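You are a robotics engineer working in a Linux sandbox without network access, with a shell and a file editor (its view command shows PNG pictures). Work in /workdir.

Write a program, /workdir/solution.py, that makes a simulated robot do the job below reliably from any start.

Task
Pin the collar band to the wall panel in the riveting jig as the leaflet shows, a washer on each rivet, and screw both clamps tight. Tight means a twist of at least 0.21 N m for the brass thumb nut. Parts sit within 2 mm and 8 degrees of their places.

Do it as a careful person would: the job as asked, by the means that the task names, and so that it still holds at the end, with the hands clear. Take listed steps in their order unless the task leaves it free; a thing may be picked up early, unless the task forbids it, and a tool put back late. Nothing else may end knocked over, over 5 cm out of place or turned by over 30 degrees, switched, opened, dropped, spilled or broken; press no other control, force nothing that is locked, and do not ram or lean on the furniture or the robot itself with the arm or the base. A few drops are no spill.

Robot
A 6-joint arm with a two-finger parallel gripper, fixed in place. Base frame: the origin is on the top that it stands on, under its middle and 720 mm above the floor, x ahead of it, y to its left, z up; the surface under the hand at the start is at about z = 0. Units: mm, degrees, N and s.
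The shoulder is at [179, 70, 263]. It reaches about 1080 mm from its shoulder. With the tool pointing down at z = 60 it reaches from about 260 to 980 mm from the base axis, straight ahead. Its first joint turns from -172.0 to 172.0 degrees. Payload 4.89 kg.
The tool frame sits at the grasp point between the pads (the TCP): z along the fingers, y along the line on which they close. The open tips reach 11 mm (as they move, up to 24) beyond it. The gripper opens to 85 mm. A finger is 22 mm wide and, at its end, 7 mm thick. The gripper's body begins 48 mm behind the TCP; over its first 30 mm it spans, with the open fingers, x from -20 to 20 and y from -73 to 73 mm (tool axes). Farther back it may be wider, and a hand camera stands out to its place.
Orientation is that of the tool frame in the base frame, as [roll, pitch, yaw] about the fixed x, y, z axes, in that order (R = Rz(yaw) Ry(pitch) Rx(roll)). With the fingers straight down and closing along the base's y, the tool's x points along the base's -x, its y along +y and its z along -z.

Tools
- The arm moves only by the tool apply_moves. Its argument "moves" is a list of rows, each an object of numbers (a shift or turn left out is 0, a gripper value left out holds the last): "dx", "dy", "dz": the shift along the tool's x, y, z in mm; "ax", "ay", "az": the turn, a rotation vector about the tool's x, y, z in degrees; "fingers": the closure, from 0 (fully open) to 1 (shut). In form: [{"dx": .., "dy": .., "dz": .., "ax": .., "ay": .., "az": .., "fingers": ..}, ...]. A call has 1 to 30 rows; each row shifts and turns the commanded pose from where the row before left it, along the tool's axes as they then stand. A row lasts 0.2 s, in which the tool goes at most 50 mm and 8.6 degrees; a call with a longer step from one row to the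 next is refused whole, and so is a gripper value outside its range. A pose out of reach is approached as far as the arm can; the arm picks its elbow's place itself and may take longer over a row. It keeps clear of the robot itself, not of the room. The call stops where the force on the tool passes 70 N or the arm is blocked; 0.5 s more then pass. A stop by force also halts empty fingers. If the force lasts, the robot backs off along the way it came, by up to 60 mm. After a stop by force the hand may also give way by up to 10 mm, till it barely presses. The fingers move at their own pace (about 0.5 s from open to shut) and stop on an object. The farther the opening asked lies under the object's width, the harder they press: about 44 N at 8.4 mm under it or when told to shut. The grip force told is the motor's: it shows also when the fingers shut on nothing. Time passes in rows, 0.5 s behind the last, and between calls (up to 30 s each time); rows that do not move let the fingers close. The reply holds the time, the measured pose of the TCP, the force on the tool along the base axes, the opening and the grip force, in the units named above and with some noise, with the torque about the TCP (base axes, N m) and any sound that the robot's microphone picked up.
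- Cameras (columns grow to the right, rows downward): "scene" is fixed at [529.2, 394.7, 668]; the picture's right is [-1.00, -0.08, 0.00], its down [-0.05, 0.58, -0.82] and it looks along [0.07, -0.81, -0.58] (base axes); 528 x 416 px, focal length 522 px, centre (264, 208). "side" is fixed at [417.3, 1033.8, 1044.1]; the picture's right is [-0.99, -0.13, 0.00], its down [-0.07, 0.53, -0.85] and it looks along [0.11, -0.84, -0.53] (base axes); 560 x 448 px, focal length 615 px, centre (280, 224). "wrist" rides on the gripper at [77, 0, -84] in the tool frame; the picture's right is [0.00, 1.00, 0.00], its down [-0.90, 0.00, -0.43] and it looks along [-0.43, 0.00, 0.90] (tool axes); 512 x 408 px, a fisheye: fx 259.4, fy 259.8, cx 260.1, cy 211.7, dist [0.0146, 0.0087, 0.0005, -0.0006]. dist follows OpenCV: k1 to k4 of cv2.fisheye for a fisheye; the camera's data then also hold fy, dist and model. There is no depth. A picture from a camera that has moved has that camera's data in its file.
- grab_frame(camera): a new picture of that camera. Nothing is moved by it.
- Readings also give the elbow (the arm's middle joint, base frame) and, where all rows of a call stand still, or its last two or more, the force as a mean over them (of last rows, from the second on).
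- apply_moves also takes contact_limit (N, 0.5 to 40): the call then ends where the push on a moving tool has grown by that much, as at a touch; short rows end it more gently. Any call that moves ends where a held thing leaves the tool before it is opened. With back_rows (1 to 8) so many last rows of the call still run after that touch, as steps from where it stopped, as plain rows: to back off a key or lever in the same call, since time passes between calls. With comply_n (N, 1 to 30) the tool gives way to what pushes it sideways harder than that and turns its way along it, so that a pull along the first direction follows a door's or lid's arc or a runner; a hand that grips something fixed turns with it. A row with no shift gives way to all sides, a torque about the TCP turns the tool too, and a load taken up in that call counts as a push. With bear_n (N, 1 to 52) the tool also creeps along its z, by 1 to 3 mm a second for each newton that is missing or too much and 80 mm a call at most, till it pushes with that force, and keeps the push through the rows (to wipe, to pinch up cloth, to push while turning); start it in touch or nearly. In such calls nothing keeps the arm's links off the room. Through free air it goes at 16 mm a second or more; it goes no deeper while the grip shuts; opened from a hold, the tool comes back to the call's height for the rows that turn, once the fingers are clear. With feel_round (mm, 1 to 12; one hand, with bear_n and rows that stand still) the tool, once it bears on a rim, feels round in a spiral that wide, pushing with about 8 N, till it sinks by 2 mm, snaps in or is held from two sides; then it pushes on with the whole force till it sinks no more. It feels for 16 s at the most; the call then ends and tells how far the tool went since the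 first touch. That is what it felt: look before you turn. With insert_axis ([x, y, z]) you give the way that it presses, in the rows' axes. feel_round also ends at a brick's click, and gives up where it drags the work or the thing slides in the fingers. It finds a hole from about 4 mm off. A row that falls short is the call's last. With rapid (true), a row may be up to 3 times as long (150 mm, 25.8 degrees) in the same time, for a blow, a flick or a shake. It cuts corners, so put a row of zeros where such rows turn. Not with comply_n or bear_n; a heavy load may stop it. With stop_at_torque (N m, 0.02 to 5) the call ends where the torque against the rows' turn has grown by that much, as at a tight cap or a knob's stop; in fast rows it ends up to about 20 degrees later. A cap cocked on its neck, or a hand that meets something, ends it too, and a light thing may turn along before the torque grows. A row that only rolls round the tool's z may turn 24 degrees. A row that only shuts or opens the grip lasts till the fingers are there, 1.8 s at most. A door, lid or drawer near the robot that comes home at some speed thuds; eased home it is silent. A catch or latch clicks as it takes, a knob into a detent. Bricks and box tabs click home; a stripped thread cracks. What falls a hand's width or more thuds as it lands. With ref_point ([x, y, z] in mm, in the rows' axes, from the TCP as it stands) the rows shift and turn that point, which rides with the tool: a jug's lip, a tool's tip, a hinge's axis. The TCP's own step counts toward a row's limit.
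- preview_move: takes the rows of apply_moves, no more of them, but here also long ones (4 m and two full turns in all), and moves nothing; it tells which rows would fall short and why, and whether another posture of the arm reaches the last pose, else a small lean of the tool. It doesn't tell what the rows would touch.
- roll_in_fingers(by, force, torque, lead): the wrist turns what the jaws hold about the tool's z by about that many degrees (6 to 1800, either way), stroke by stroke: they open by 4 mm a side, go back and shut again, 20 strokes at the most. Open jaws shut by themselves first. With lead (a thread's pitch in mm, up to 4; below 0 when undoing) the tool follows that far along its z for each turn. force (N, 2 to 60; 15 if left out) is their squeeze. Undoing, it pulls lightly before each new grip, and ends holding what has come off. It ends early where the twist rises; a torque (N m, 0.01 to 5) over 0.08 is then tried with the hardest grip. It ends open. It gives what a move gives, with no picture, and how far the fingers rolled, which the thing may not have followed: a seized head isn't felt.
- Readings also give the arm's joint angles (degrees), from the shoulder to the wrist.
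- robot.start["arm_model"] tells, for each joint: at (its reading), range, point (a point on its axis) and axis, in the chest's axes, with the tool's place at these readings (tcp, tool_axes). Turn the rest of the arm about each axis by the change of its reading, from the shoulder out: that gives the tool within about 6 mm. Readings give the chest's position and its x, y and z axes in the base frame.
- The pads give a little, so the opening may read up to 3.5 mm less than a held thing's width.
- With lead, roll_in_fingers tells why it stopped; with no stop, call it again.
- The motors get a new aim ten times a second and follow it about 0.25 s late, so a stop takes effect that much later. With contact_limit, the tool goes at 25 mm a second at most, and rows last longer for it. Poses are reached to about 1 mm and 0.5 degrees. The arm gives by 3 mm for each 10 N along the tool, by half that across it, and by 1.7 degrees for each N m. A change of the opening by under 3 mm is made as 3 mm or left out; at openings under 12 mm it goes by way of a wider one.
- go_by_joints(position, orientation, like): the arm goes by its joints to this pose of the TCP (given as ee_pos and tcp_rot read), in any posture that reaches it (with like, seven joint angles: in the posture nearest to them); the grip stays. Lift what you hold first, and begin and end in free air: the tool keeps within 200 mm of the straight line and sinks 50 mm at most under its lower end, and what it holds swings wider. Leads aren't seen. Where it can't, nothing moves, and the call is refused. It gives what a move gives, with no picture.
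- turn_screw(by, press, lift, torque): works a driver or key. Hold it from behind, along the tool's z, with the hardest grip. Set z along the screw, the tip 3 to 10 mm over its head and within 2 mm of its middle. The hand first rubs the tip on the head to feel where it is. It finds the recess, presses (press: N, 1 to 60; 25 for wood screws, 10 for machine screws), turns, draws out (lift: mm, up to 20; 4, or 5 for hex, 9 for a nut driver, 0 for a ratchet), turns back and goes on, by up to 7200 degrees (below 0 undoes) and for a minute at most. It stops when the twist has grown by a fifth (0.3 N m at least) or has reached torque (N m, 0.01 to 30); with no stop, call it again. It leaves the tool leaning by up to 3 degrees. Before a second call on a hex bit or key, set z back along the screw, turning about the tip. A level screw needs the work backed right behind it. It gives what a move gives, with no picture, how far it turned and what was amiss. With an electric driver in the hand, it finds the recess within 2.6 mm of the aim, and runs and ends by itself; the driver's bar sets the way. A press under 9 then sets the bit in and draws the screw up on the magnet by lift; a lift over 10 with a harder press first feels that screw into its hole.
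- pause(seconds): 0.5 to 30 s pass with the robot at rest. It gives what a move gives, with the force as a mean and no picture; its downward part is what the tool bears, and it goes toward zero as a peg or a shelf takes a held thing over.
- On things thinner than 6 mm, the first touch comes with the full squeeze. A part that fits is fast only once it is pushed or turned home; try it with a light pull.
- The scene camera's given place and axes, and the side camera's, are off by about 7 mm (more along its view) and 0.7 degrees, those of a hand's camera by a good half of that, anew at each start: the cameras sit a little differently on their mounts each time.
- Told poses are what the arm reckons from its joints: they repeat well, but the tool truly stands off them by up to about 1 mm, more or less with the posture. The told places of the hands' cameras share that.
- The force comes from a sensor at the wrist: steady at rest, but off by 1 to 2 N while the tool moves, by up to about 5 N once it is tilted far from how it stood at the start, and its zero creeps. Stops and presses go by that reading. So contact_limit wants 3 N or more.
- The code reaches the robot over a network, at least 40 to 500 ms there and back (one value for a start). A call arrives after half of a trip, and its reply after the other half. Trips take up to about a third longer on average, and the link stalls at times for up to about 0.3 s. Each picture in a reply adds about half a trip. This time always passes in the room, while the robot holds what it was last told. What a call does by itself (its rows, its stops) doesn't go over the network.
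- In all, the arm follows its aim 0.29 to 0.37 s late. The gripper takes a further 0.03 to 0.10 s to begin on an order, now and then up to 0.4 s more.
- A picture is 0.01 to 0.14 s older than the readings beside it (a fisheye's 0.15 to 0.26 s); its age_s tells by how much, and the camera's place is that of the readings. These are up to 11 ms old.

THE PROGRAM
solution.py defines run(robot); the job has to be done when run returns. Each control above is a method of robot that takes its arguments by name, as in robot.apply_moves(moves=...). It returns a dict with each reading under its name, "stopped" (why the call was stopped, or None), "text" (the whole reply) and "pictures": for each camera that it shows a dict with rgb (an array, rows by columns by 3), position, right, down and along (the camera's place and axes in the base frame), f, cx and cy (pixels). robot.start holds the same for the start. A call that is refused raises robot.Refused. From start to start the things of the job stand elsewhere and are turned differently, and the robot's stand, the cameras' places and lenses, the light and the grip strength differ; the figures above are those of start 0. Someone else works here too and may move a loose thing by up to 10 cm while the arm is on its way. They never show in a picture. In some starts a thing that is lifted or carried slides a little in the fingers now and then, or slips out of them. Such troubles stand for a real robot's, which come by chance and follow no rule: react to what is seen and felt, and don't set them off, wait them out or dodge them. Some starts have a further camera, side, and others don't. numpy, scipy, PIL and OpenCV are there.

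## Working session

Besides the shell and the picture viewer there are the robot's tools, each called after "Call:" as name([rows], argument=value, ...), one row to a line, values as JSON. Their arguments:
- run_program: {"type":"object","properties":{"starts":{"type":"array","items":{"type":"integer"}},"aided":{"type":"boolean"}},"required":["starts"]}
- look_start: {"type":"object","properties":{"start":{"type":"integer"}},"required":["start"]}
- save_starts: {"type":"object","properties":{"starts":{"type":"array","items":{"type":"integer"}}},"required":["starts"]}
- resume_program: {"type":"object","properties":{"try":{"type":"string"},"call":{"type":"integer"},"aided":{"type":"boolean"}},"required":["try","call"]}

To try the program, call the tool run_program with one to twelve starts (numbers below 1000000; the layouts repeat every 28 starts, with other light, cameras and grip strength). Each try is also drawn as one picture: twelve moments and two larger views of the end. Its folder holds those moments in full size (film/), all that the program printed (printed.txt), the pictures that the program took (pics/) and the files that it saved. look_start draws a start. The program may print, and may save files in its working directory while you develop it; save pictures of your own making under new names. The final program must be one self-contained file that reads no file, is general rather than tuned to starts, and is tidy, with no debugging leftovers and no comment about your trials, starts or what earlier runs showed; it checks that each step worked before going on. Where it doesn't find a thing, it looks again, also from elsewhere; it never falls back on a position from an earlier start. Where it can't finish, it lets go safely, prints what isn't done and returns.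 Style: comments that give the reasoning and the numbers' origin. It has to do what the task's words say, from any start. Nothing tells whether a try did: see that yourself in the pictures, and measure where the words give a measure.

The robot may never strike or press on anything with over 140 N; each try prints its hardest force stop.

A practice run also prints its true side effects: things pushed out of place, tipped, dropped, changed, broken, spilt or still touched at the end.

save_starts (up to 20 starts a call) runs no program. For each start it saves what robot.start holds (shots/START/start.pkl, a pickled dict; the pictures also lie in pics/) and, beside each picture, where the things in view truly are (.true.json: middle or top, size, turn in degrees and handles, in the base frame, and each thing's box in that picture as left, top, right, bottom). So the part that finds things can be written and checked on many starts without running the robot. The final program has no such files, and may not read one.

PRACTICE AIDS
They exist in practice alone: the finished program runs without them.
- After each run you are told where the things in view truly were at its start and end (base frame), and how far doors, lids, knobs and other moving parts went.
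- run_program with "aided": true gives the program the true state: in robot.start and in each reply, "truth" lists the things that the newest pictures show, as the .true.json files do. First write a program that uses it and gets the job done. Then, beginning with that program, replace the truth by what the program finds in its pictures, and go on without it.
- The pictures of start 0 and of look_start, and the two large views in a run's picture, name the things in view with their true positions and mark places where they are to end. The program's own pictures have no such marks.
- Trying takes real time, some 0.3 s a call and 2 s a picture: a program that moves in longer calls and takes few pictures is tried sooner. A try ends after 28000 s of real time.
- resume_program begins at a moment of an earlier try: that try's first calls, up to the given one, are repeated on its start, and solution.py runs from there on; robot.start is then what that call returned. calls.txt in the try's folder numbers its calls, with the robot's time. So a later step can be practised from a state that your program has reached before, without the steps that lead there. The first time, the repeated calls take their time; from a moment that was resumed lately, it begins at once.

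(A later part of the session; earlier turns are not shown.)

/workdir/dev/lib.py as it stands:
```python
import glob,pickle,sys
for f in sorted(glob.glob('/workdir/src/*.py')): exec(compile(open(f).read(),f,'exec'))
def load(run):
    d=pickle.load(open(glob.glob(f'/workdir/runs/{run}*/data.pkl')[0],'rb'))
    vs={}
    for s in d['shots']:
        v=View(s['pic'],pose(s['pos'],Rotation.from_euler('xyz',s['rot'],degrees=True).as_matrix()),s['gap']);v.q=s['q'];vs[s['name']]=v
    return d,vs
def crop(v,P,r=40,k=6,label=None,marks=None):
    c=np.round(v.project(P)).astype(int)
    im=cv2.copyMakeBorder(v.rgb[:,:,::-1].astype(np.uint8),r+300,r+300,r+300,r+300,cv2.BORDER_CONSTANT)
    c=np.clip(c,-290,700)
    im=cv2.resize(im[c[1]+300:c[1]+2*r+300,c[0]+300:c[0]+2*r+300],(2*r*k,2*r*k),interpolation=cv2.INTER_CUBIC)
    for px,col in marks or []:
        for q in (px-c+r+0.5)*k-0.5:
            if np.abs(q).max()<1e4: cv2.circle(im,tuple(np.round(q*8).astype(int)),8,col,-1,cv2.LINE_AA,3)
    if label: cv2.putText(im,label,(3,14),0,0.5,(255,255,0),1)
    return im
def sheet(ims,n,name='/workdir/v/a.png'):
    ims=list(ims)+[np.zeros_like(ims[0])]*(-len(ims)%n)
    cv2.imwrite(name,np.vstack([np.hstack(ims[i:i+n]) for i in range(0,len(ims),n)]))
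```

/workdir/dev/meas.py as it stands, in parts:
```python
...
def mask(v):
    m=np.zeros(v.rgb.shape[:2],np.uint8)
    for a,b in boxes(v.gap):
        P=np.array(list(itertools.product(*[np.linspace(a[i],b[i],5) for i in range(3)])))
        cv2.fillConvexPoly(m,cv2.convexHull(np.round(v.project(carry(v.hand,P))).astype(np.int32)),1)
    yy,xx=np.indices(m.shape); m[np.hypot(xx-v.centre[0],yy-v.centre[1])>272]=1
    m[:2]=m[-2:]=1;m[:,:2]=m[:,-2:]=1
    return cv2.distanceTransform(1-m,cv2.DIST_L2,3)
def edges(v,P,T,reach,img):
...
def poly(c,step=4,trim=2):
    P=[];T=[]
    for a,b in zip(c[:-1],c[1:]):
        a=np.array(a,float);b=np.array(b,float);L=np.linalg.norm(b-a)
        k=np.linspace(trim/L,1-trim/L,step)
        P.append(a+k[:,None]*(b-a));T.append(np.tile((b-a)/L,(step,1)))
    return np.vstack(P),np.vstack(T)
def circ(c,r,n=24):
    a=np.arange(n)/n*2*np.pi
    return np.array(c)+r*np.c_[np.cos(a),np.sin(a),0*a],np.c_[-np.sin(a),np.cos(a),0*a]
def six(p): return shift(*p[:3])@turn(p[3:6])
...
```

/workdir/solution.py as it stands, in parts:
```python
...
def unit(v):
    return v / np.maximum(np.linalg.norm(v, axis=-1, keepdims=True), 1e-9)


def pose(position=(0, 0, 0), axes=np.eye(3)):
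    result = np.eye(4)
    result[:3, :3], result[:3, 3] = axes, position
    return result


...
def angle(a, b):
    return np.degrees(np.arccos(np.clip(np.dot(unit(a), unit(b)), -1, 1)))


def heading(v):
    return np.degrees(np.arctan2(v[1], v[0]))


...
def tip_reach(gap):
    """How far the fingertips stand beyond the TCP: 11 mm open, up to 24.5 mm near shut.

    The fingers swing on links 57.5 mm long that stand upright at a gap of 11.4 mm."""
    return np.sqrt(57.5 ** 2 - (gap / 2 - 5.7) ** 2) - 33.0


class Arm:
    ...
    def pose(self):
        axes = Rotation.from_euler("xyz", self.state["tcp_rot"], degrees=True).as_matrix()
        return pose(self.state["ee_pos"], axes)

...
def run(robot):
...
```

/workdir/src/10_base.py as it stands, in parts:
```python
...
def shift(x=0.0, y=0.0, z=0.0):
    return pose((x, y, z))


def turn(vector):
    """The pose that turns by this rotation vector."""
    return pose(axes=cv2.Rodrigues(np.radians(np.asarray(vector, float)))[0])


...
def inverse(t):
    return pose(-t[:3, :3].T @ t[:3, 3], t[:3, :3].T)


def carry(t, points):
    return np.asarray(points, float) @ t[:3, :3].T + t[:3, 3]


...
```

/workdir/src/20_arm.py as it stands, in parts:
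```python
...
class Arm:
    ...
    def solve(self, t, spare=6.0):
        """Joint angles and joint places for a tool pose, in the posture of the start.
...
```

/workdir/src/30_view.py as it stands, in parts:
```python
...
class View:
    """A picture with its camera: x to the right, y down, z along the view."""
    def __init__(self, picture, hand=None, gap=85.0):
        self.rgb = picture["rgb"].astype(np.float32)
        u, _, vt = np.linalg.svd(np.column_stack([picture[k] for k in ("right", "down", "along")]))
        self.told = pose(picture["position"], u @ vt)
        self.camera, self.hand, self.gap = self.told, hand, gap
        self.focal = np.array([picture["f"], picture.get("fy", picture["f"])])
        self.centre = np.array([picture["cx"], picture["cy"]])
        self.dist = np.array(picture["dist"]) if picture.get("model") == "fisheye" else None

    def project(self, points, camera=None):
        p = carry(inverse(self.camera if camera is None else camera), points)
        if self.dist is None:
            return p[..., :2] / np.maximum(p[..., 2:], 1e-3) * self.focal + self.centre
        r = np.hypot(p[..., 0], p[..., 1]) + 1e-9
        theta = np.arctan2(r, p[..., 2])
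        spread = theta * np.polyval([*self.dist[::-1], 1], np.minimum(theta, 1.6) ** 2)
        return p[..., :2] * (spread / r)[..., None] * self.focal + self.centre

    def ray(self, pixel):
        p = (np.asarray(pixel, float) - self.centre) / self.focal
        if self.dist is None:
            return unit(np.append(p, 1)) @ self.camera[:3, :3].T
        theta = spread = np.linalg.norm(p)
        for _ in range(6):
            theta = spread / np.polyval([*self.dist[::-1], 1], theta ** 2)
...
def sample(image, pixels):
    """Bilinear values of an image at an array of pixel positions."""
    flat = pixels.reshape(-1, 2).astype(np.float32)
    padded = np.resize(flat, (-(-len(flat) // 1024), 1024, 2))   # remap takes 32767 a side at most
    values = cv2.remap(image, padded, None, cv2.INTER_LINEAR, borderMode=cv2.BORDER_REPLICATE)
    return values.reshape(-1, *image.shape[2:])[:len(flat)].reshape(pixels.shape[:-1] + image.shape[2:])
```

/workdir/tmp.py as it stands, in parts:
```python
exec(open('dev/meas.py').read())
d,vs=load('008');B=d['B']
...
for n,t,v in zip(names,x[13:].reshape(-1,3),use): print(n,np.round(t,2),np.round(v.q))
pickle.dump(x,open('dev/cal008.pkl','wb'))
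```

View /workdir/v/a.png

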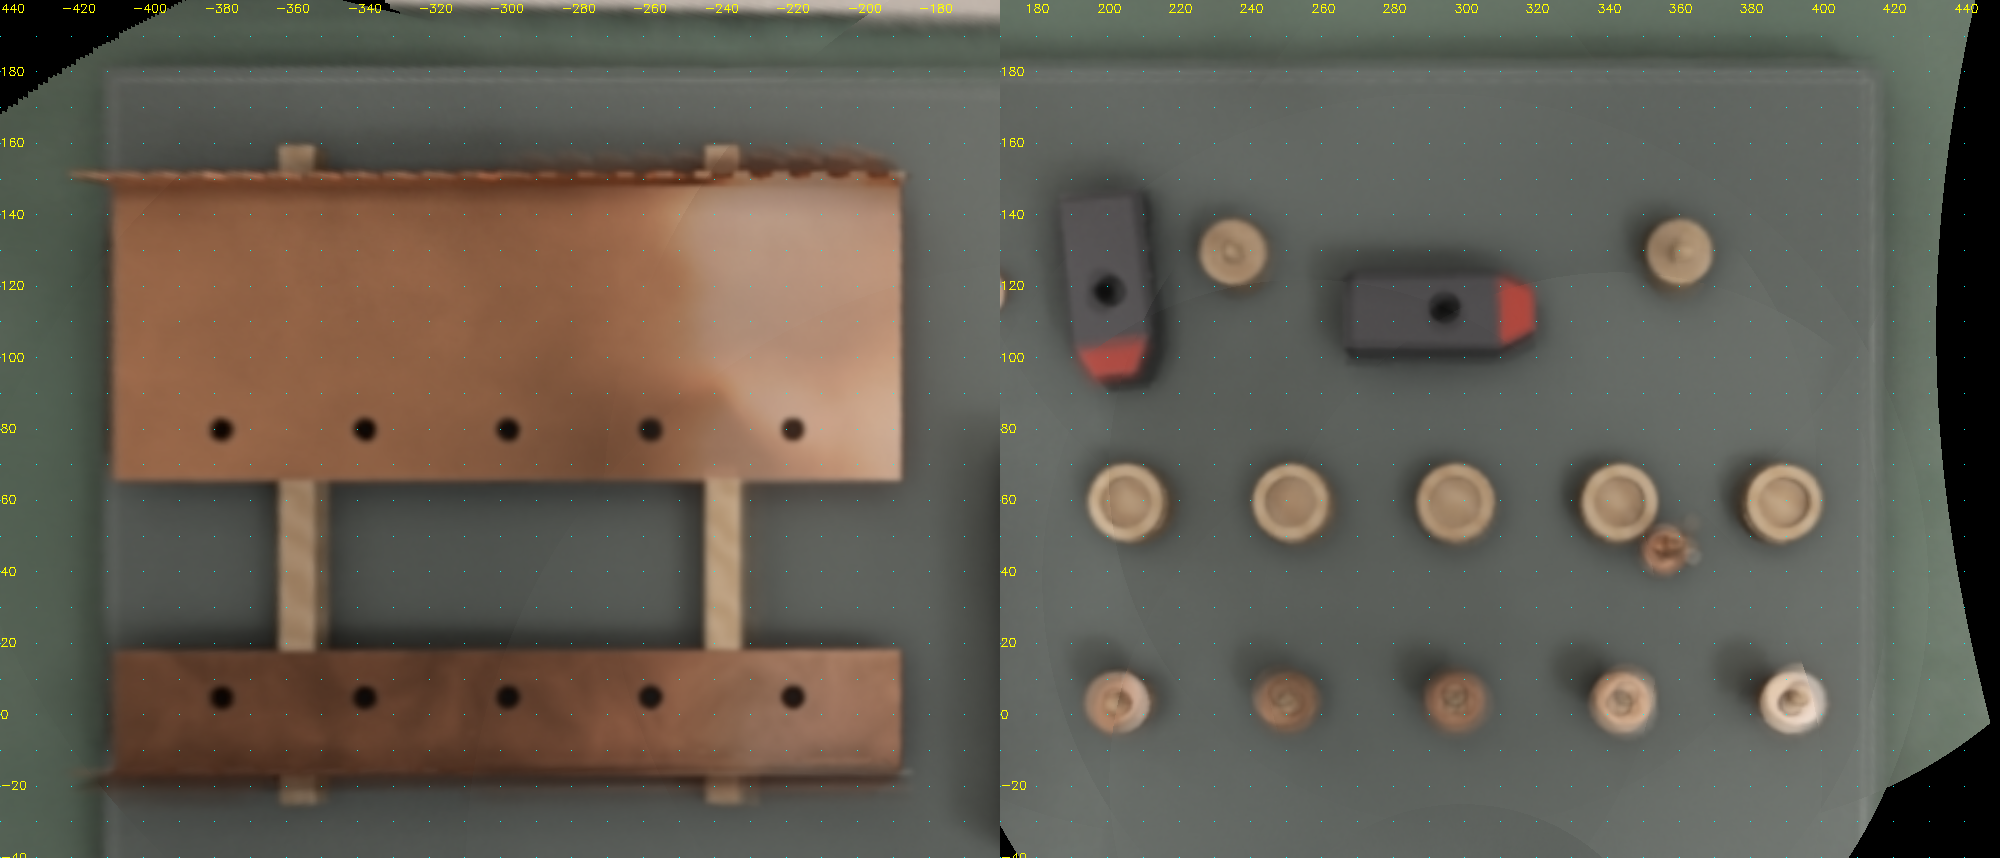

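View /workdir/v/b.png

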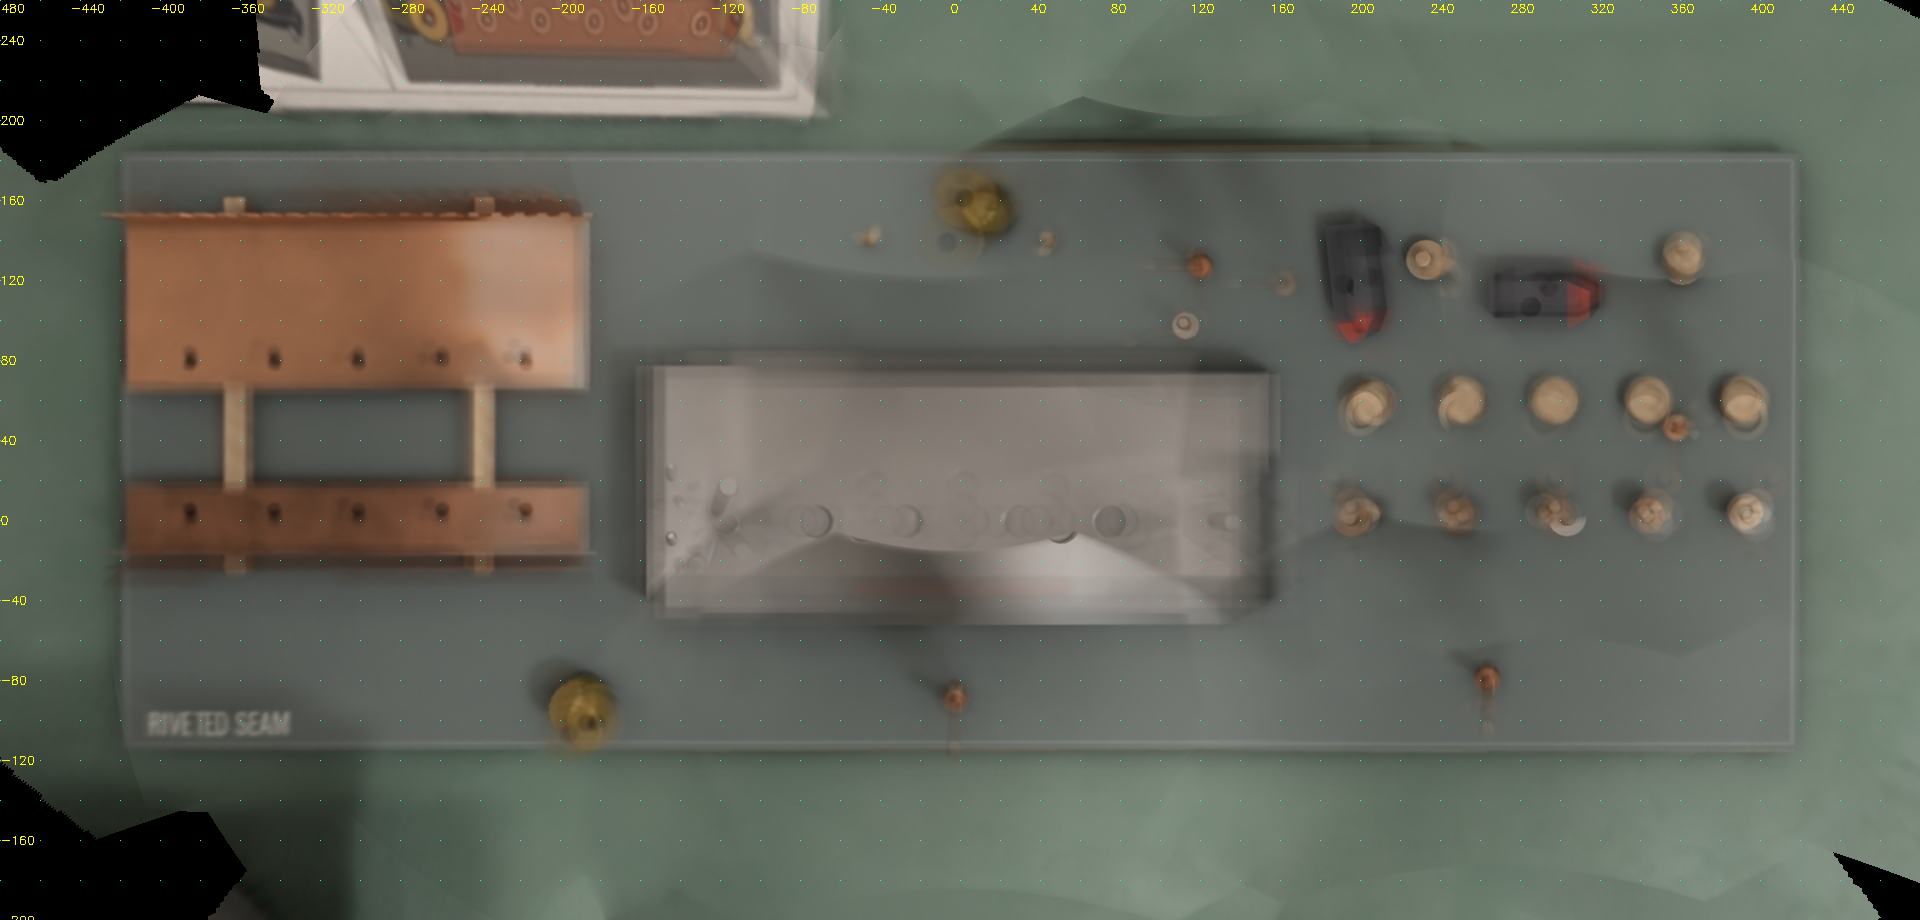

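```bash
cd /workdir; cat > tmp2.py <<'E'
exec(open('dev/meas.py').read())
d,vs=load('008');B=d['B'];x=pickle.load(open('dev/cal008.pkl','rb'))
names=[n for n in vs if n.startswith(('jig','stud'))]
for n,v in vs.items():
    v.camera=v.told@six(x[:6]);v.free=mask(v);v.img=(v.rgb/255)**1.5
    if n in names: i=names.index(n);v.camera=shift(*x[13+3*i:16+3*i])@v.camera
Bx=B@shift(x[6],x[7])@turn(Z*x[8])
S=lambda *p:[v for n,v in vs.items() if n.startswith(p)]
def fit(name,f,x,use,reaches=(4,2.5,1.5,1.5),far=None):
    x=np.array(x,float)
    def m(x):
        P,T=f(x);return carry(Bx,P),T@Bx[:3,:3].T
    for reach in reaches:
        P,T=m(x);E=[list(edges(v,P,T,reach,v.img)) for v in use]
        if far:
            for v,e in zip(use,E): e[2]=e[2]&(((P-v.camera[:3,3])*np.cross(T,Z)).sum(1)*far>0)
        def res(x):
            P,_=m(x);return np.concatenate([(((v.project(P)-e[0])*e[1]).sum(1))[e[2]] for v,e in zip(use,E)])
        r=least_squares(res,x,loss='cauchy',f_scale=reach/4,max_nfev=20);x=r.x
    print(name,np.round(x,2),'mad',np.round(np.median(np.abs(r.fun)),2),len(r.fun));return x
C=lambda x:circ(x[:3],x[3])
cat=lambda L:tuple(np.vstack(a) for a in zip(*L))
row=lambda p:lambda x:cat([circ((x[0]+k*p,x[1],x[2]),x[3]) for k in range(-2,3)])
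fit('pocket',row(40),[0,0,30,7.5],S('stud'))
fit('pocket in',row(40),[0,0,29,6.5],S('stud'),(1.5,1,1))
fit('cups',row(46),[297,59.5,19,11],S('washer','peg'))
fit('cups in',row(46),[297,59.5,19,7],S('washer','peg'),(2,1.5,1))
fit('washer',row(46),[297,4,25.6,8.5],S('washer','peg'),far=1)
fit('washer in',row(46),[297,4,25.6,3.6],S('washer'),(1.5,1,1),far=-1)
for u in (235,360): fit('nutpeg',C,[u,129.5,19,9],S('peg','clamp'))
fit('panel holes',row(40),[-298,80,21.5,3.4],S('sheets'))
fit('band holes',row(40),[-298,5,21.5,3.4],S('sheets'))
fit('panel edge',lambda x:poly([(x[0],140,x[3]),(x[0],x[2],x[3]),(x[1],x[2],x[3]),(x[1],140,x[3])],30),[-408,-188,66,21.5],S('sheets'))
fit('band edge',lambda x:poly([(x[0],-10,x[3]),(x[0],x[2],x[3]),(x[1],x[2],x[3]),(x[1],-10,x[3])],30),[-408,-188,18,21.5],S('sheets'))
fit('nut top',C,[*carry(inverse(Bx),[439,-454,27]),14],S('nut24'))
fit('nut hole',C,[*carry(inverse(Bx),[439,-454,27]),4.3],S('nut24'))
def tri(name,obs):
    A=0;b=0
    for v,px in obs:
        r=v.ray(px);M=np.eye(3)-np.outer(r,r);A=A+M;b=b+M@v.camera[:3,3]
    print(name,np.round(carry(inverse(Bx),np.linalg.solve(A,b)),2))
def cp(n,P,r,k,q): v=vs[n];return v,np.round(v.project(P))-r+(np.array(q)+.5)/k-.5
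P=carry(B,[-130,0,32])
tri('stud top',[cp('stud-127_-90_0',P,66,3,(96,205)),cp('stud-127_-90_-35',P,66,3,(488-396,304)),cp('stud-127_0_-35',P,66,3,(1032-792,263)),cp('stud-127_180_-35',P,66,3,(1364-1188,365))])
tri('pin top',[cp('stud-127_-90_0',P,66,3,(236,91)),cp('stud-127_-90_-35',P,66,3,(645-396,154)),cp('stud-127_0_-35',P,66,3,(1114-792,248)),cp('stud-127_180_-35',P,66,3,(1264-1188,206))])
for u in (-124,124): fit('stud top',C,[u,0,59,3.3],S('stud%d'%(127*np.sign(u))),(3,2,1.5))
def clampT(x): return shift(*x[:3])@turn(Z*x[3])@turn(Y*x[4])
def clampm(x):
    a,b,c,w,w2=x[5:10]
    P,T=cat([poly([(a,-w,0),(b,-w,0),(c,-w2,0),(c,w2,0),(b,w,0),(a,w,0),(a,-w,0)],6,1),poly([(x[11],-w,0),(x[11],w,0)],6,1),circ((0,0,0),x[10],12)])
    t=clampT(x);return carry(t,P),T@t[:3,:3].T
fit('clamp',clampm,[200,118.5,23,-85,3,-28,15,24,11,6,4.4,15],S('clamp211','peg'))
fit('clamp',clampm,[294,113.5,23,1,3,-28,15,24,11,6,4.4,15],S('clamp303','peg','clamp211'))
print([ (t['name'],np.round(carry(inverse(Bx),t['centre']),1)) for t in d['truth'] if 'rivet' not in t['name']])
ims=[]
for n,P,r in [('sheets0_-25',(-188,140,28),25),('sheets0_0',(-188,140,28),25),('sheets0_-25',(-188,0,28),25),('sheets-90_0',(-298,149,28),40),('sheets90_0',(-298,-15,28),40)]:
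    m=[(vs[n].project(carry(Bx,[[-188,149,20],[-188,149,37],[-188,-15.5,20],[-188,-15.5,34],[-298,149,37],[-298,149,34],[-298,-15.5,34]])),(255,255,0))]
    ims.append(cv2.resize(crop(vs[n],carry(Bx,P),r=r,k=8,label=n,marks=m),(400,400)))
sheet(ims,5)
E
python3 tmp2.py
```

```text
pocket [ 0.14 -0.06 29.56  7.28] mad 0.35 1043
pocket in [ 0.11 -0.11 29.34  6.44] mad 0.42 829
cups [297.28  59.54  20.03  10.35] mad 0.26 1084
cups in [297.28  59.48  20.14   7.23] mad 0.2 1016
washer [297.33   4.61  25.58   8.  ] mad 0.17 508
washer in [297.43   4.55  25.79   3.7 ] mad 0.25 290
nutpeg [235.33 129.37  19.91   9.  ] mad 0.21 215
nutpeg [360.24 129.46  19.53   8.97] mad 0.22 180
panel holes [-297.95   79.92   21.6     3.18] mad 0.22 685
band holes [-297.98    4.97   21.5     3.23] mad 0.22 682
panel edge [-408.66 -187.93   65.87   21.31] mad 0.19 480
band edge [-408.51 -188.06   18.14   21.45] mad 0.19 500
nut top [ 14.48 153.86  25.68  13.41] mad 0.25 57
nut hole [ 14.4  153.67  27.16   4.2 ] mad 0.21 72
stud top [-122.9    -0.08   53.02]
pin top [-144.01  -14.57   37.78]
stud top [-123.61    0.11   57.9     3.01] mad 0.66 111
stud top [123.33   0.26  57.88   3.22] mad 0.62 98
clamp [201.3  118.27  24.54 -84.89   3.32 -27.    14.66  24.58  11.07   5.65   4.25  15.35] mad 0.18 361
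clamp [294.53 112.29  24.15   0.7    3.29 -26.94  14.92  24.55  11.01   5.58   4.2   15.41] mad 0.26 432
[('toothed wall panel', array([-296.2,  107.8,   28. ])), ('lipped collar band', array([-296.3,    0.8,   27. ])), ('copper washer', array([206.7,   4.2,  25. ])), ('copper washer', array([252.7,   4.1,  25. ])), ('copper washer', array([298.7,   4.1,  25. ])), ('copper washer', array([344.7,   4. ,  25. ])), ('copper washer', array([390.7,   4. ,  25. ])), ('strap clamp', array([294.8, 112.1,  18. ])), ('strap clamp', array([202.8, 119.2,  18. ])), ('brass thumb nut', array([-184.4,  -90.3,   20. ])), ('brass thumb nut', array([ 15.9, 153.4,  20. ]))]
```

View /workdir/v/a.png

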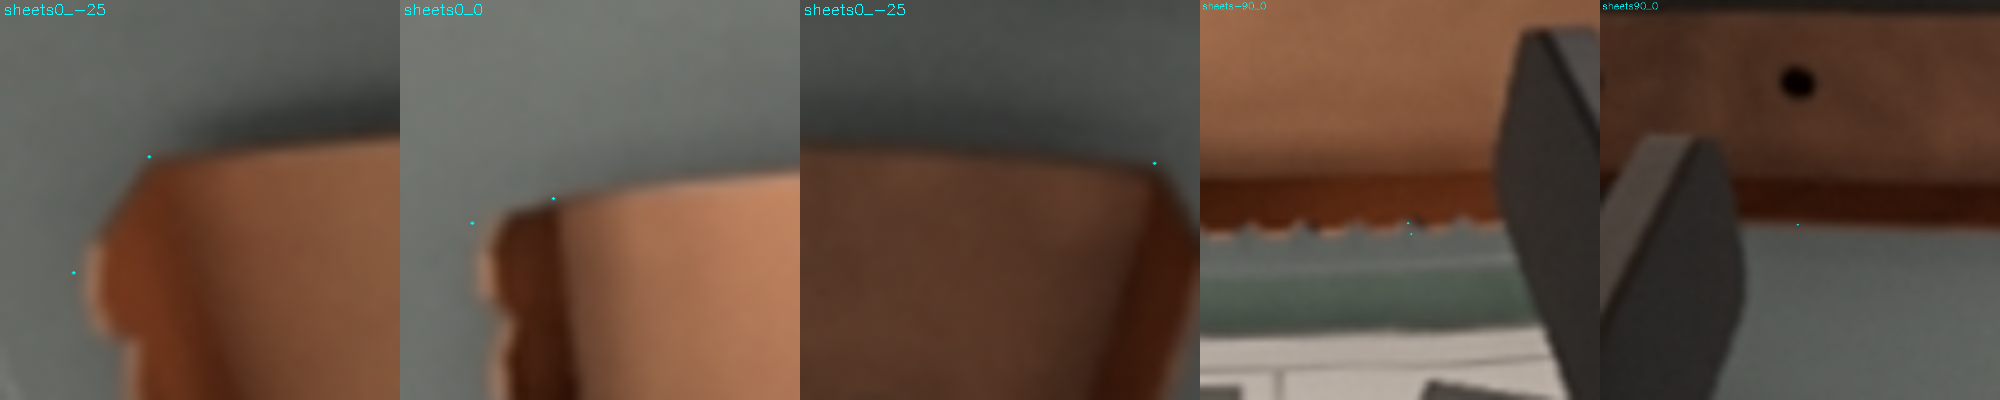

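```bash
cd /workdir
cat > src/25_shapes.py <<'E'


# ---------------------------------------------------------------------------
# Shapes: convex solids that serve for finding, for hiding and for keeping clear
# ---------------------------------------------------------------------------

class Solid:
    """A convex body between two rings of corners, anticlockwise as seen from above."""

    def __init__(self, low, high):
        self.low, self.high = np.array(low, float), np.array(high, float)
        self.round = len(low) > 8
        sides = unit(np.cross(np.roll(self.low, -1, 0) - self.low, self.high - self.low))
        self.normals = np.vstack([sides, -Z, Z])
        self.offsets = np.einsum("ij,ij->i", self.normals, np.vstack([self.low, self.low[:1], self.high[:1]]))
        self.corners = np.vstack([self.low, self.high])
        self.middle = self.corners.mean(0)
        self.radius = np.linalg.norm(self.corners - self.middle, axis=1).max()

    def distance(self, points):
        """Below zero inside; outside, never more than the true distance."""
        return (points @ self.normals.T - self.offsets).max(-1)

    def hides(self, points, eye):
        """Whether the body stands between each point and the eye."""
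        outside = points @ self.normals.T - self.offsets + 0.05
        rate = unit(eye - points) @ self.normals.T
        cross = -outside / np.where(np.abs(rate) < 1e-9, 1e-9, rate)
        enter = np.where(rate <= -1e-9, cross, 0.2).max(1)
        return np.maximum(enter, 0.2) < np.where(rate > -1e-9, cross, np.inf).min(1)

    def edges(self, step):
        """Rows of (point, direction, the normals of both faces, is it a crease)."""
        count = len(self.low)
        for i in range(count):
            j = (i + 1) % count
            for a, b, other, crease in ((self.low[i], self.low[j], -2, True), (self.high[i], self.high[j], -1, True),
                                        (self.low[i], self.high[i], (i - 1) % count, not self.round)):
                for k in fractions(np.linalg.norm(b - a), step):
                    yield a + k * (b - a), unit(b - a), self.normals[i], self.normals[other], crease

    def skin(self, step):
        """Rows of (point, normal, area)."""
        count = len(self.low)
        for i in range(count):
            j = (i + 1) % count
            for (a, b, c, d), face in (((self.low[i], self.low[j], self.high[i], self.high[j]), i),
                                       ((self.low[i], self.low[j], *[self.low.mean(0)] * 2), -2),
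                                       ((self.high[i], self.high[j], *[self.high.mean(0)] * 2), -1)):
                along, across = fractions(np.linalg.norm(b - a), step), fractions(np.linalg.norm(c + d - a - b) / 2, step)
                for s, t in itertools.product(along, across):
                    near, far = a + s * (b - a), c + s * (d - c)
                    area = np.linalg.norm(np.cross(b - a + t * (d - c - b + a), far - near))
                    yield near + t * (far - near), self.normals[face], area / len(along) / len(across)


def fractions(length, step):
    count = max(1, round(length / step))
    return (np.arange(count) + 0.5) / count


def ring(x, y, z, radius, count=20):
    """A polygon whose sides' middles lie on the circle."""
    a = np.arange(count) * 2 * np.pi / count
    return np.column_stack([np.cos(a), np.sin(a), 0 * a]) * radius / np.cos(np.pi / count) + (x, y, z)


def post(x, y, z0, z1, radius, top_radius=None):
    return Solid(ring(x, y, z0, radius), ring(x, y, z1, top_radius or radius))


def prism(outline, z0, z1):
    return Solid([(*p, z0) for p in outline], [(*p, z1) for p in outline])


def block(x0, x1, y0, y1, z0, z1):
    return prism([(x0, y0), (x1, y0), (x1, y1), (x0, y1)], z0, z1)


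def mark(corners, step=3.0):
    """Edge rows of a closed line drawn on an upper face: a hole's rim, a painted patch."""
    corners = np.array(corners, float)
    return [(a + k * (b - a), unit(b - a), Z, Z, True)
            for a, b in zip(corners, np.roll(corners, -1, 0)) for k in fractions(np.linalg.norm(b - a), step)]


class Shape:
    """Solids and marks, sampled into the edges and the skin that a camera can see."""

    def __init__(self, name, solids, marks=(), step=3.0, paint=None):
        self.name, self.solids = name, solids
        self.corners = np.vstack([s.corners for s in solids])
        self.middle = (self.corners.min(0) + self.corners.max(0)) / 2
        self.radius = np.linalg.norm(self.corners - self.middle, axis=1).max()
        rows = [row for s in solids for row in s.edges(step)] + list(marks)
        self.edge, self.direction, self.face_a, self.face_b, self.crease = map(np.array, zip(*rows))
        if paint:
            skin, normal, area = map(np.array, zip(*[row for s in solids for row in s.skin(step)]))
            bare = self.distance(skin + 0.1 * normal) > 0
            self.skin, self.normal, self.area = skin[bare], normal[bare], area[bare]
            self.paint = np.array([paint(p, n) for p, n in zip(self.skin, self.normal)])

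    def distance(self, points):
        return np.min([s.distance(points) for s in self.solids], axis=0)


class Thing:
    """A shape somewhere in the base frame."""

    def __init__(self, shape, where):
        self.shape, self.pose = shape, where

    @property
    def middle(self):
        return carry(self.pose, self.shape.middle)

    @property
    def tilt(self):
        return angle(self.pose[:3, 2], Z)

    def hides(self, points, eye):
        points, eye = carry(inverse(self.pose), points), carry(inverse(self.pose), eye)
        rays = unit(points - eye)
        hidden = np.zeros(len(points), bool)
        for s in self.shape.solids:
            near = np.linalg.norm(np.cross(rays, s.middle - eye), axis=1) < s.radius
            if near.any():
                hidden[near] |= s.hides(points[near], eye)
        return hidden

    def clearance(self, points, within=30.0):
        """The least distance of any of the points, or within if that is less."""
        points, least = carry(inverse(self.pose), points), within
        for s in self.shape.solids:
            near = np.all((points > s.corners.min(0) - least) & (points < s.corners.max(0) + least), axis=1)
            if near.any():
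                least = max(min(least, s.distance(points[near]).min()), 0.0)
        return least


# The kit's dimensions, measured from close pictures to about 0.2 mm. The board's frame lies on
# the bench under the jig's middle pocket: x along the pockets towards the washer pegs, y towards
# the leaflet. Where the board is, and where any loose part is, is found anew in each run.
BOARD_TOP, JIG_TOP, POCKET_FLOOR, SHEET = 12.0, 30.0, 28.5, 1.5
POCKETS = np.arange(-2, 3) * 40.0
PEGS = 297.3 + np.arange(-2, 3) * 46.0
STUDS, STUD_TOP = (-123.5, 123.5), 56.0
RIVET_LENGTH, WASHER_THICK, CLAMP_HIGH, NUT_HIGH = 21.0, 1.6, 14.0, 15.0
COPPER, BRASS, RED, BLACK = range(4)


def holes(z, radius):
    return [row for x in POCKETS for row in mark(ring(x, 0, z, radius, 12))]


BENCH = Shape("bench", [block(-900, 900, -700, 700, -30, 0)], step=500)
BOARD = Shape("board", [block(-420, 420, -116, 184, 0, BOARD_TOP)], step=10)
JIG = Shape("jig", [block(-155, 155, -40, 75, BOARD_TOP, JIG_TOP)], step=5)
POSTS = Shape("studs and guide pins", [post(x, 0, JIG_TOP, STUD_TOP, 4) for x in STUDS]
              + [post(x, y, JIG_TOP, 38.5, 2.5) for x in (-144, 144) for y in (-14.5, 14.5)], step=5)
NESTS = Shape("wooden nests", [post(x, 59.5, BOARD_TOP, 20, 10.4) for x in PEGS]
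              + [post(x, 129.4, BOARD_TOP, 20, 9) for x in (235.3, 360.3)], step=8)
PINS = Shape("wooden pegs and rails", [s for x in PEGS for s in (post(x, 4.5, BOARD_TOP, 24, 5), post(x, 4.5, 24, 28, 2.6))]
             + [post(x, 129.4, 20, 26, 3.2) for x in (235.3, 360.3)]
             + [post(x, 141, BOARD_TOP, 19, 3.2) for x in (-44, 46)]
             + [block(x - 5, x + 5, -25, 160, BOARD_TOP, 20) for x in (-357.5, -238)], step=8)
LEAFLET = Shape("leaflet", [Solid([(-515, 204, 0), (-70, 204, 0), (-70, 400, 0), (-515, 400, 0)],
                                  [(-515, 360, 270), (-70, 360, 270), (-70, 400, 270), (-515, 400, 270)])], step=100)

# A loose part's frame lies in the middle of its underside, under its (middle) hole.
RIVET = Shape("rivet", [post(0, 0, 0, 1.5, 6), post(0, 0, 1.5, 19, 3), post(0, 0, 19, RIVET_LENGTH, 3, 1.8)],
              step=2, paint=lambda p, n: COPPER)
WASHER = Shape("washer", [post(0, 0, 0, WASHER_THICK, 8)], mark(ring(0, 0, WASHER_THICK, 3.6, 12)),
               step=2, paint=lambda p, n: BLACK if np.hypot(*p[:2]) < 3.6 else COPPER)
NUT = Shape("nut", [post(0, 0, 0, 3, 9), post(0, 0, 3, NUT_HIGH, 13.7)], mark(ring(0, 0, NUT_HIGH, 4.2, 12)),
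            paint=lambda p, n: BLACK if np.hypot(*p[:2]) < 4.2 else BRASS)
CLAMP_OUTLINE = [(-27, -11), (15, -11), (24.6, -5.6), (24.6, 5.6), (15, 11), (-27, 11)]
CLAMP = Shape("clamp", [prism(CLAMP_OUTLINE, 3, CLAMP_HIGH), block(-27, -17, -11, 11, 0, 3)],
              mark(ring(0, 0, CLAMP_HIGH, 4.25, 12)) + mark([(15.3, -9, CLAMP_HIGH), (15.3, 9, CLAMP_HIGH)], 4),
              paint=lambda p, n: RED if p[0] > 15.3 and n[2] > 0.5 else BLACK)
PANEL = Shape("panel", [block(-110, 110, -14, 69, 0, SHEET), block(-110, 110, 67.5, 69, SHEET, 16.5)],
              holes(SHEET, 3.25), step=6, paint=lambda p, n: COPPER)
BAND = Shape("band", [block(-110, 110, -21, 13, 0, SHEET), block(-110, 110, -21, -19.5, SHEET, 14)],
             holes(SHEET, 3.25), step=6, paint=lambda p, n: COPPER)


def hand_shape(gap):
    """The gripper in the tool frame: pads, finger backs, links, body and the camera."""
    tip, half = tip_reach(gap), gap / 2
    sides = [(11, half, half + 8, tip - 38, tip), (14, half + 3, half + 15, tip - 45, tip - 10),
             (20, 0, half + 31, -80, tip - 40), (20, 0, 73, -80, -48)]
    return Shape("hand", [block(-x, x, *sorted((side * y0, side * y1)), z0, z1)
                          for x, y0, y1, z0, z1 in sides for side in (-1, 1)]
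                 + [block(-62, 42, -42, 42, -160, -85)], step=4)
E
cat > src/40_board.py <<'E'


# ---------------------------------------------------------------------------
# Finding the board
# ---------------------------------------------------------------------------

def flat_grid(xs, ys, z):
    return np.stack(np.broadcast_arrays(xs[None, :], ys[:, None], z), -1)


def board_map(points):
    """What greenness and redness say for a board at the origin: weights for both at each point."""
    x, y = points[..., 0], points[..., 1]
    outside = np.maximum(np.abs(x) - 420, np.abs(y - 34) - 150)
    by_leaflet = (y > 200) & (x < -40)
    green = np.where(outside > 0, 1.0 * (outside < 50) * ~by_leaflet, np.where(outside > -50, -1.0, -0.3))
    jig = np.maximum(np.abs(x) - 155, np.abs(y - 17.5) - 57.5)
    sheets = (np.abs(x + 298) < 110) & ((np.abs(y - 107) < 42) | (np.abs(y - 1) < 17))
    return np.stack([green, 1.5 * (jig < 0) + 1.5 * sheets - 1.5 * (jig > 0) * (jig < 30) * ~sheets], -1)


def search_board(views, middle, reach, yaws, cell):
    """The board pose that fits the pictures best: a grey slab on green, the jig and the copper on it."""
    steps = np.arange(-reach - 520, reach + 520, cell)
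    ground = flat_grid(middle[0] + steps, middle[1] + steps, 18.0)
    seen = np.zeros(ground.shape[:2] + (2,), np.float32)
    for view in views:
        pixels = view.project(ground)
        valid = (sample(view.open, pixels) > 0.5).astype(np.float32)
        r, g, b = np.moveaxis(np.log(sample(cv2.blur(view.rgb, (3, 3)), pixels) + 8), -1, 0)
        # The bench is about 0.2 greener than grey and the board 0.05, whatever the light's warmth.
        seen[..., 0] += valid * np.clip((g - (r + b) / 2 - 0.11) / 0.05, -1, 1)
        around = cv2.blur(valid * (r - g), (int(200 / cell),) * 2) / (cv2.blur(valid, (int(200 / cell),) * 2) + 1e-3)
        seen[..., 1] += valid * np.clip((r - g - around) / 0.1, -1, 1)
    half = int(520 / cell)
    patch = flat_grid(*[np.arange(-half, half + 1) * cell] * 2, 0.0)
    best = -np.inf, None
    for yaw in yaws:
        score = cv2.matchTemplate(seen, board_map(carry(turn(-Z * yaw), patch)).astype(np.float32), cv2.TM_CCORR)
        row, column = np.unravel_index(score.argmax(), score.shape)
        if score.max() > best[0]:
            best = score.max(), shift(*ground[row + half, column + half, :2]) @ turn(Z * yaw)
    return best[1]
E
python3 - <<'E'
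import re
s=open('/workdir/src/30_view.py').read()
s=s.replace('''if picture.get("model") == "fisheye" else None
''','''if picture.get("model") == "fisheye" else None
        self.open = np.zeros(self.rgb.shape[:2], np.float32)   # 1 where the room is in view
        self.open[2:-2, 2:-2] = 1
        if self.dist is not None:   # the fisheye's corners are black from 61 degrees on
            self.open[np.hypot(*(np.indices(self.open.shape)[::-1] - self.centre[:, None, None])) > 1.06 * self.focal[0]] = 0
        if hand is not None:
            self.open *= 1 - self.cover([Thing(hand_shape(gap), hand)], 14)

    def cover(self, things, margin=0):
        """A mask of the picture that is 1 on these things and margin pixels round them."""
        mask = np.zeros(self.open.shape, np.uint8)
        for thing in things:
            for solid in thing.shape.solids:
                outline = self.project(carry(thing.pose, solid.corners))
                cv2.fillConvexPoly(mask, cv2.convexHull(np.round(outline * 8).astype(np.int32)), 1, shift=3)
        return cv2.dilate(mask, cv2.getStructuringElement(cv2.MORPH_ELLIPSE, (2 * margin + 1,) * 2))
''')
open('/workdir/src/30_view.py','w').write(s)
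s=open('/workdir/src/25_shapes.py').read()
s=s.replace('''
                 + [block(-62, 42, -42, 42, -160, -85)], step=4)''',''', step=4)''')
open('/workdir/src/25_shapes.py','w').write(s)
E
cat > tmp.py <<'E'
exec(open('dev/meas.py').read())
import json,time
ims=[]
for i in sorted(int(f.split('/')[1]) for f in glob.glob('shots/*')):
    s=pickle.load(open(f'shots/{i}/start.pkl','rb'))
    p=[t for c in s['pictures'] for t in json.load(open(f'shots/{i}/pics/000_{c}.true.json'))['things'] if 'panel' in t['name']][0]
    B=shift(*p['centre'][:2])@turn(Z*p['yaw'])@shift(297,-107.7)
    H=pose(s['ee_pos'],Rotation.from_euler('xyz',s['tcp_rot'],degrees=True).as_matrix())
    vs=[View(s['pictures']['scene']),View(s['pictures']['wrist'],H,85)]
    out=[];t=time.time()
    for use in (vs,vs[:1],vs[1:]):
        E=search_board(use,(100,0),900,np.arange(0,360,3),10)
        D=inverse(B)@E;out.append(np.round([*D[:2,3],heading(D[:3,0])]))
    print(i,*out,round(time.time()-t,1))
    if i in (3,4,5,7,9,10,14,18):
        im=vs[0].rgb[:,:,::-1].astype(np.uint8).copy()
        for sh in (LEAFLET,BOARD,JIG):
            for q in vs[0].project(carry(B,sh.corners)): cv2.circle(im,tuple(np.round(q).astype(int)),2,(255,0,255),-1)
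        ims.append(im)
sheet(ims,4)
E
python3 tmp.py
```

```text
0 [ -2. -12.   0.] [-16. -12.   0.] [12.  2.  0.] 1.6
1 [ 5. -5.  0.] [ 5. -5.  0.] [ 5. -5.  0.] 1.5
2 [ 11. -15.   3.] [ 11. -25.  -0.] [ 1. -5. -0.] 1.5
3 [-9.  5. -0.] [-19.   5.  -3.] [-459.  415.  180.] 1.5
4 [ 1. -5.  0.] [ 1. -5.  0.] [  81. -725. -114.] 1.6
5 [1. 5. 0.] [ 1. -5.  0.] [ 1. 15.  0.] 1.6
6 [21. -5.  0.] [31. -5. -3.] [ 1. -5.  0.] 1.5
7 [ 1. 15. -3.] [-59.  25.  -3.] [ 111. -735. -114.] 1.6
8 [-2.  2.  0.] [-9.  9.  0.] [ 5. -5.  0.] 1.6
9 [ 1.  5. -0.] [ 1. 15. -0.] [ 1. -5. -0.] 1.5
10 [ 1. 15.  0.] [ 1. 15.  0.] [1. 5. 0.] 1.5
11 [-9. -5.  0.] [-9. -5.  0.] [281. 745. 144.] 1.5
12 [ 1. -5. -0.] [  1. -15.  -0.] [ 1.  5. -0.] 1.5
13 [18. -5.  0.] [ 18. -20.   0.] [-3.  2.  0.] 1.5
14 [18. -5.  0.] [33. -5.  0.] [ 11. -13.   0.] 1.5
15 [21. -5.  0.] [21. -5.  0.] [ 1. -5.  0.] 1.6
16 [  1. -15.  -0.] [  1. -15.  -0.] [ 101. -565.   -0.] 1.6
17 [ 31. -15.   0.] [ 31. -25.  -3.] [1. 5. 0.] 1.6
18 [ -2. -12.   0.] [ -2. -12.   0.] [-2.  2.  0.] 1.6
19 [  1. -15.  -3.] [  1. -15.  -3.] [  91. -735. -114.] 1.6
20 [ 1. -5. -0.] [  1. -15.  -0.] [ 1. -5. -0.] 1.5
21 [-9. -5.  0.] [-9. -5.  0.] [ 141. -625. -126.] 1.6
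22 [-9. -5. -0.] [ -9. -15.  -0.] [ 1.  5. -0.] 1.7
23 [ 11. -15.   3.] [ 11. -25.   0.] [-9.  5.  0.] 1.6
24 [-9. -5. -0.] [-9. -5. -0.] [ 1.  5. -0.] 1.7
25 [-2. 16.  0.] [-16.  16.   0.] [12.  2.  0.] 1.6
26 [ 19. -19.   0.] [ 26. -26.   0.] [-2.  2.  0.] 1.5
27 [ 47. -19.   0.] [ 69. -26.   0.] [-2.  2.  0.] 1.5
```

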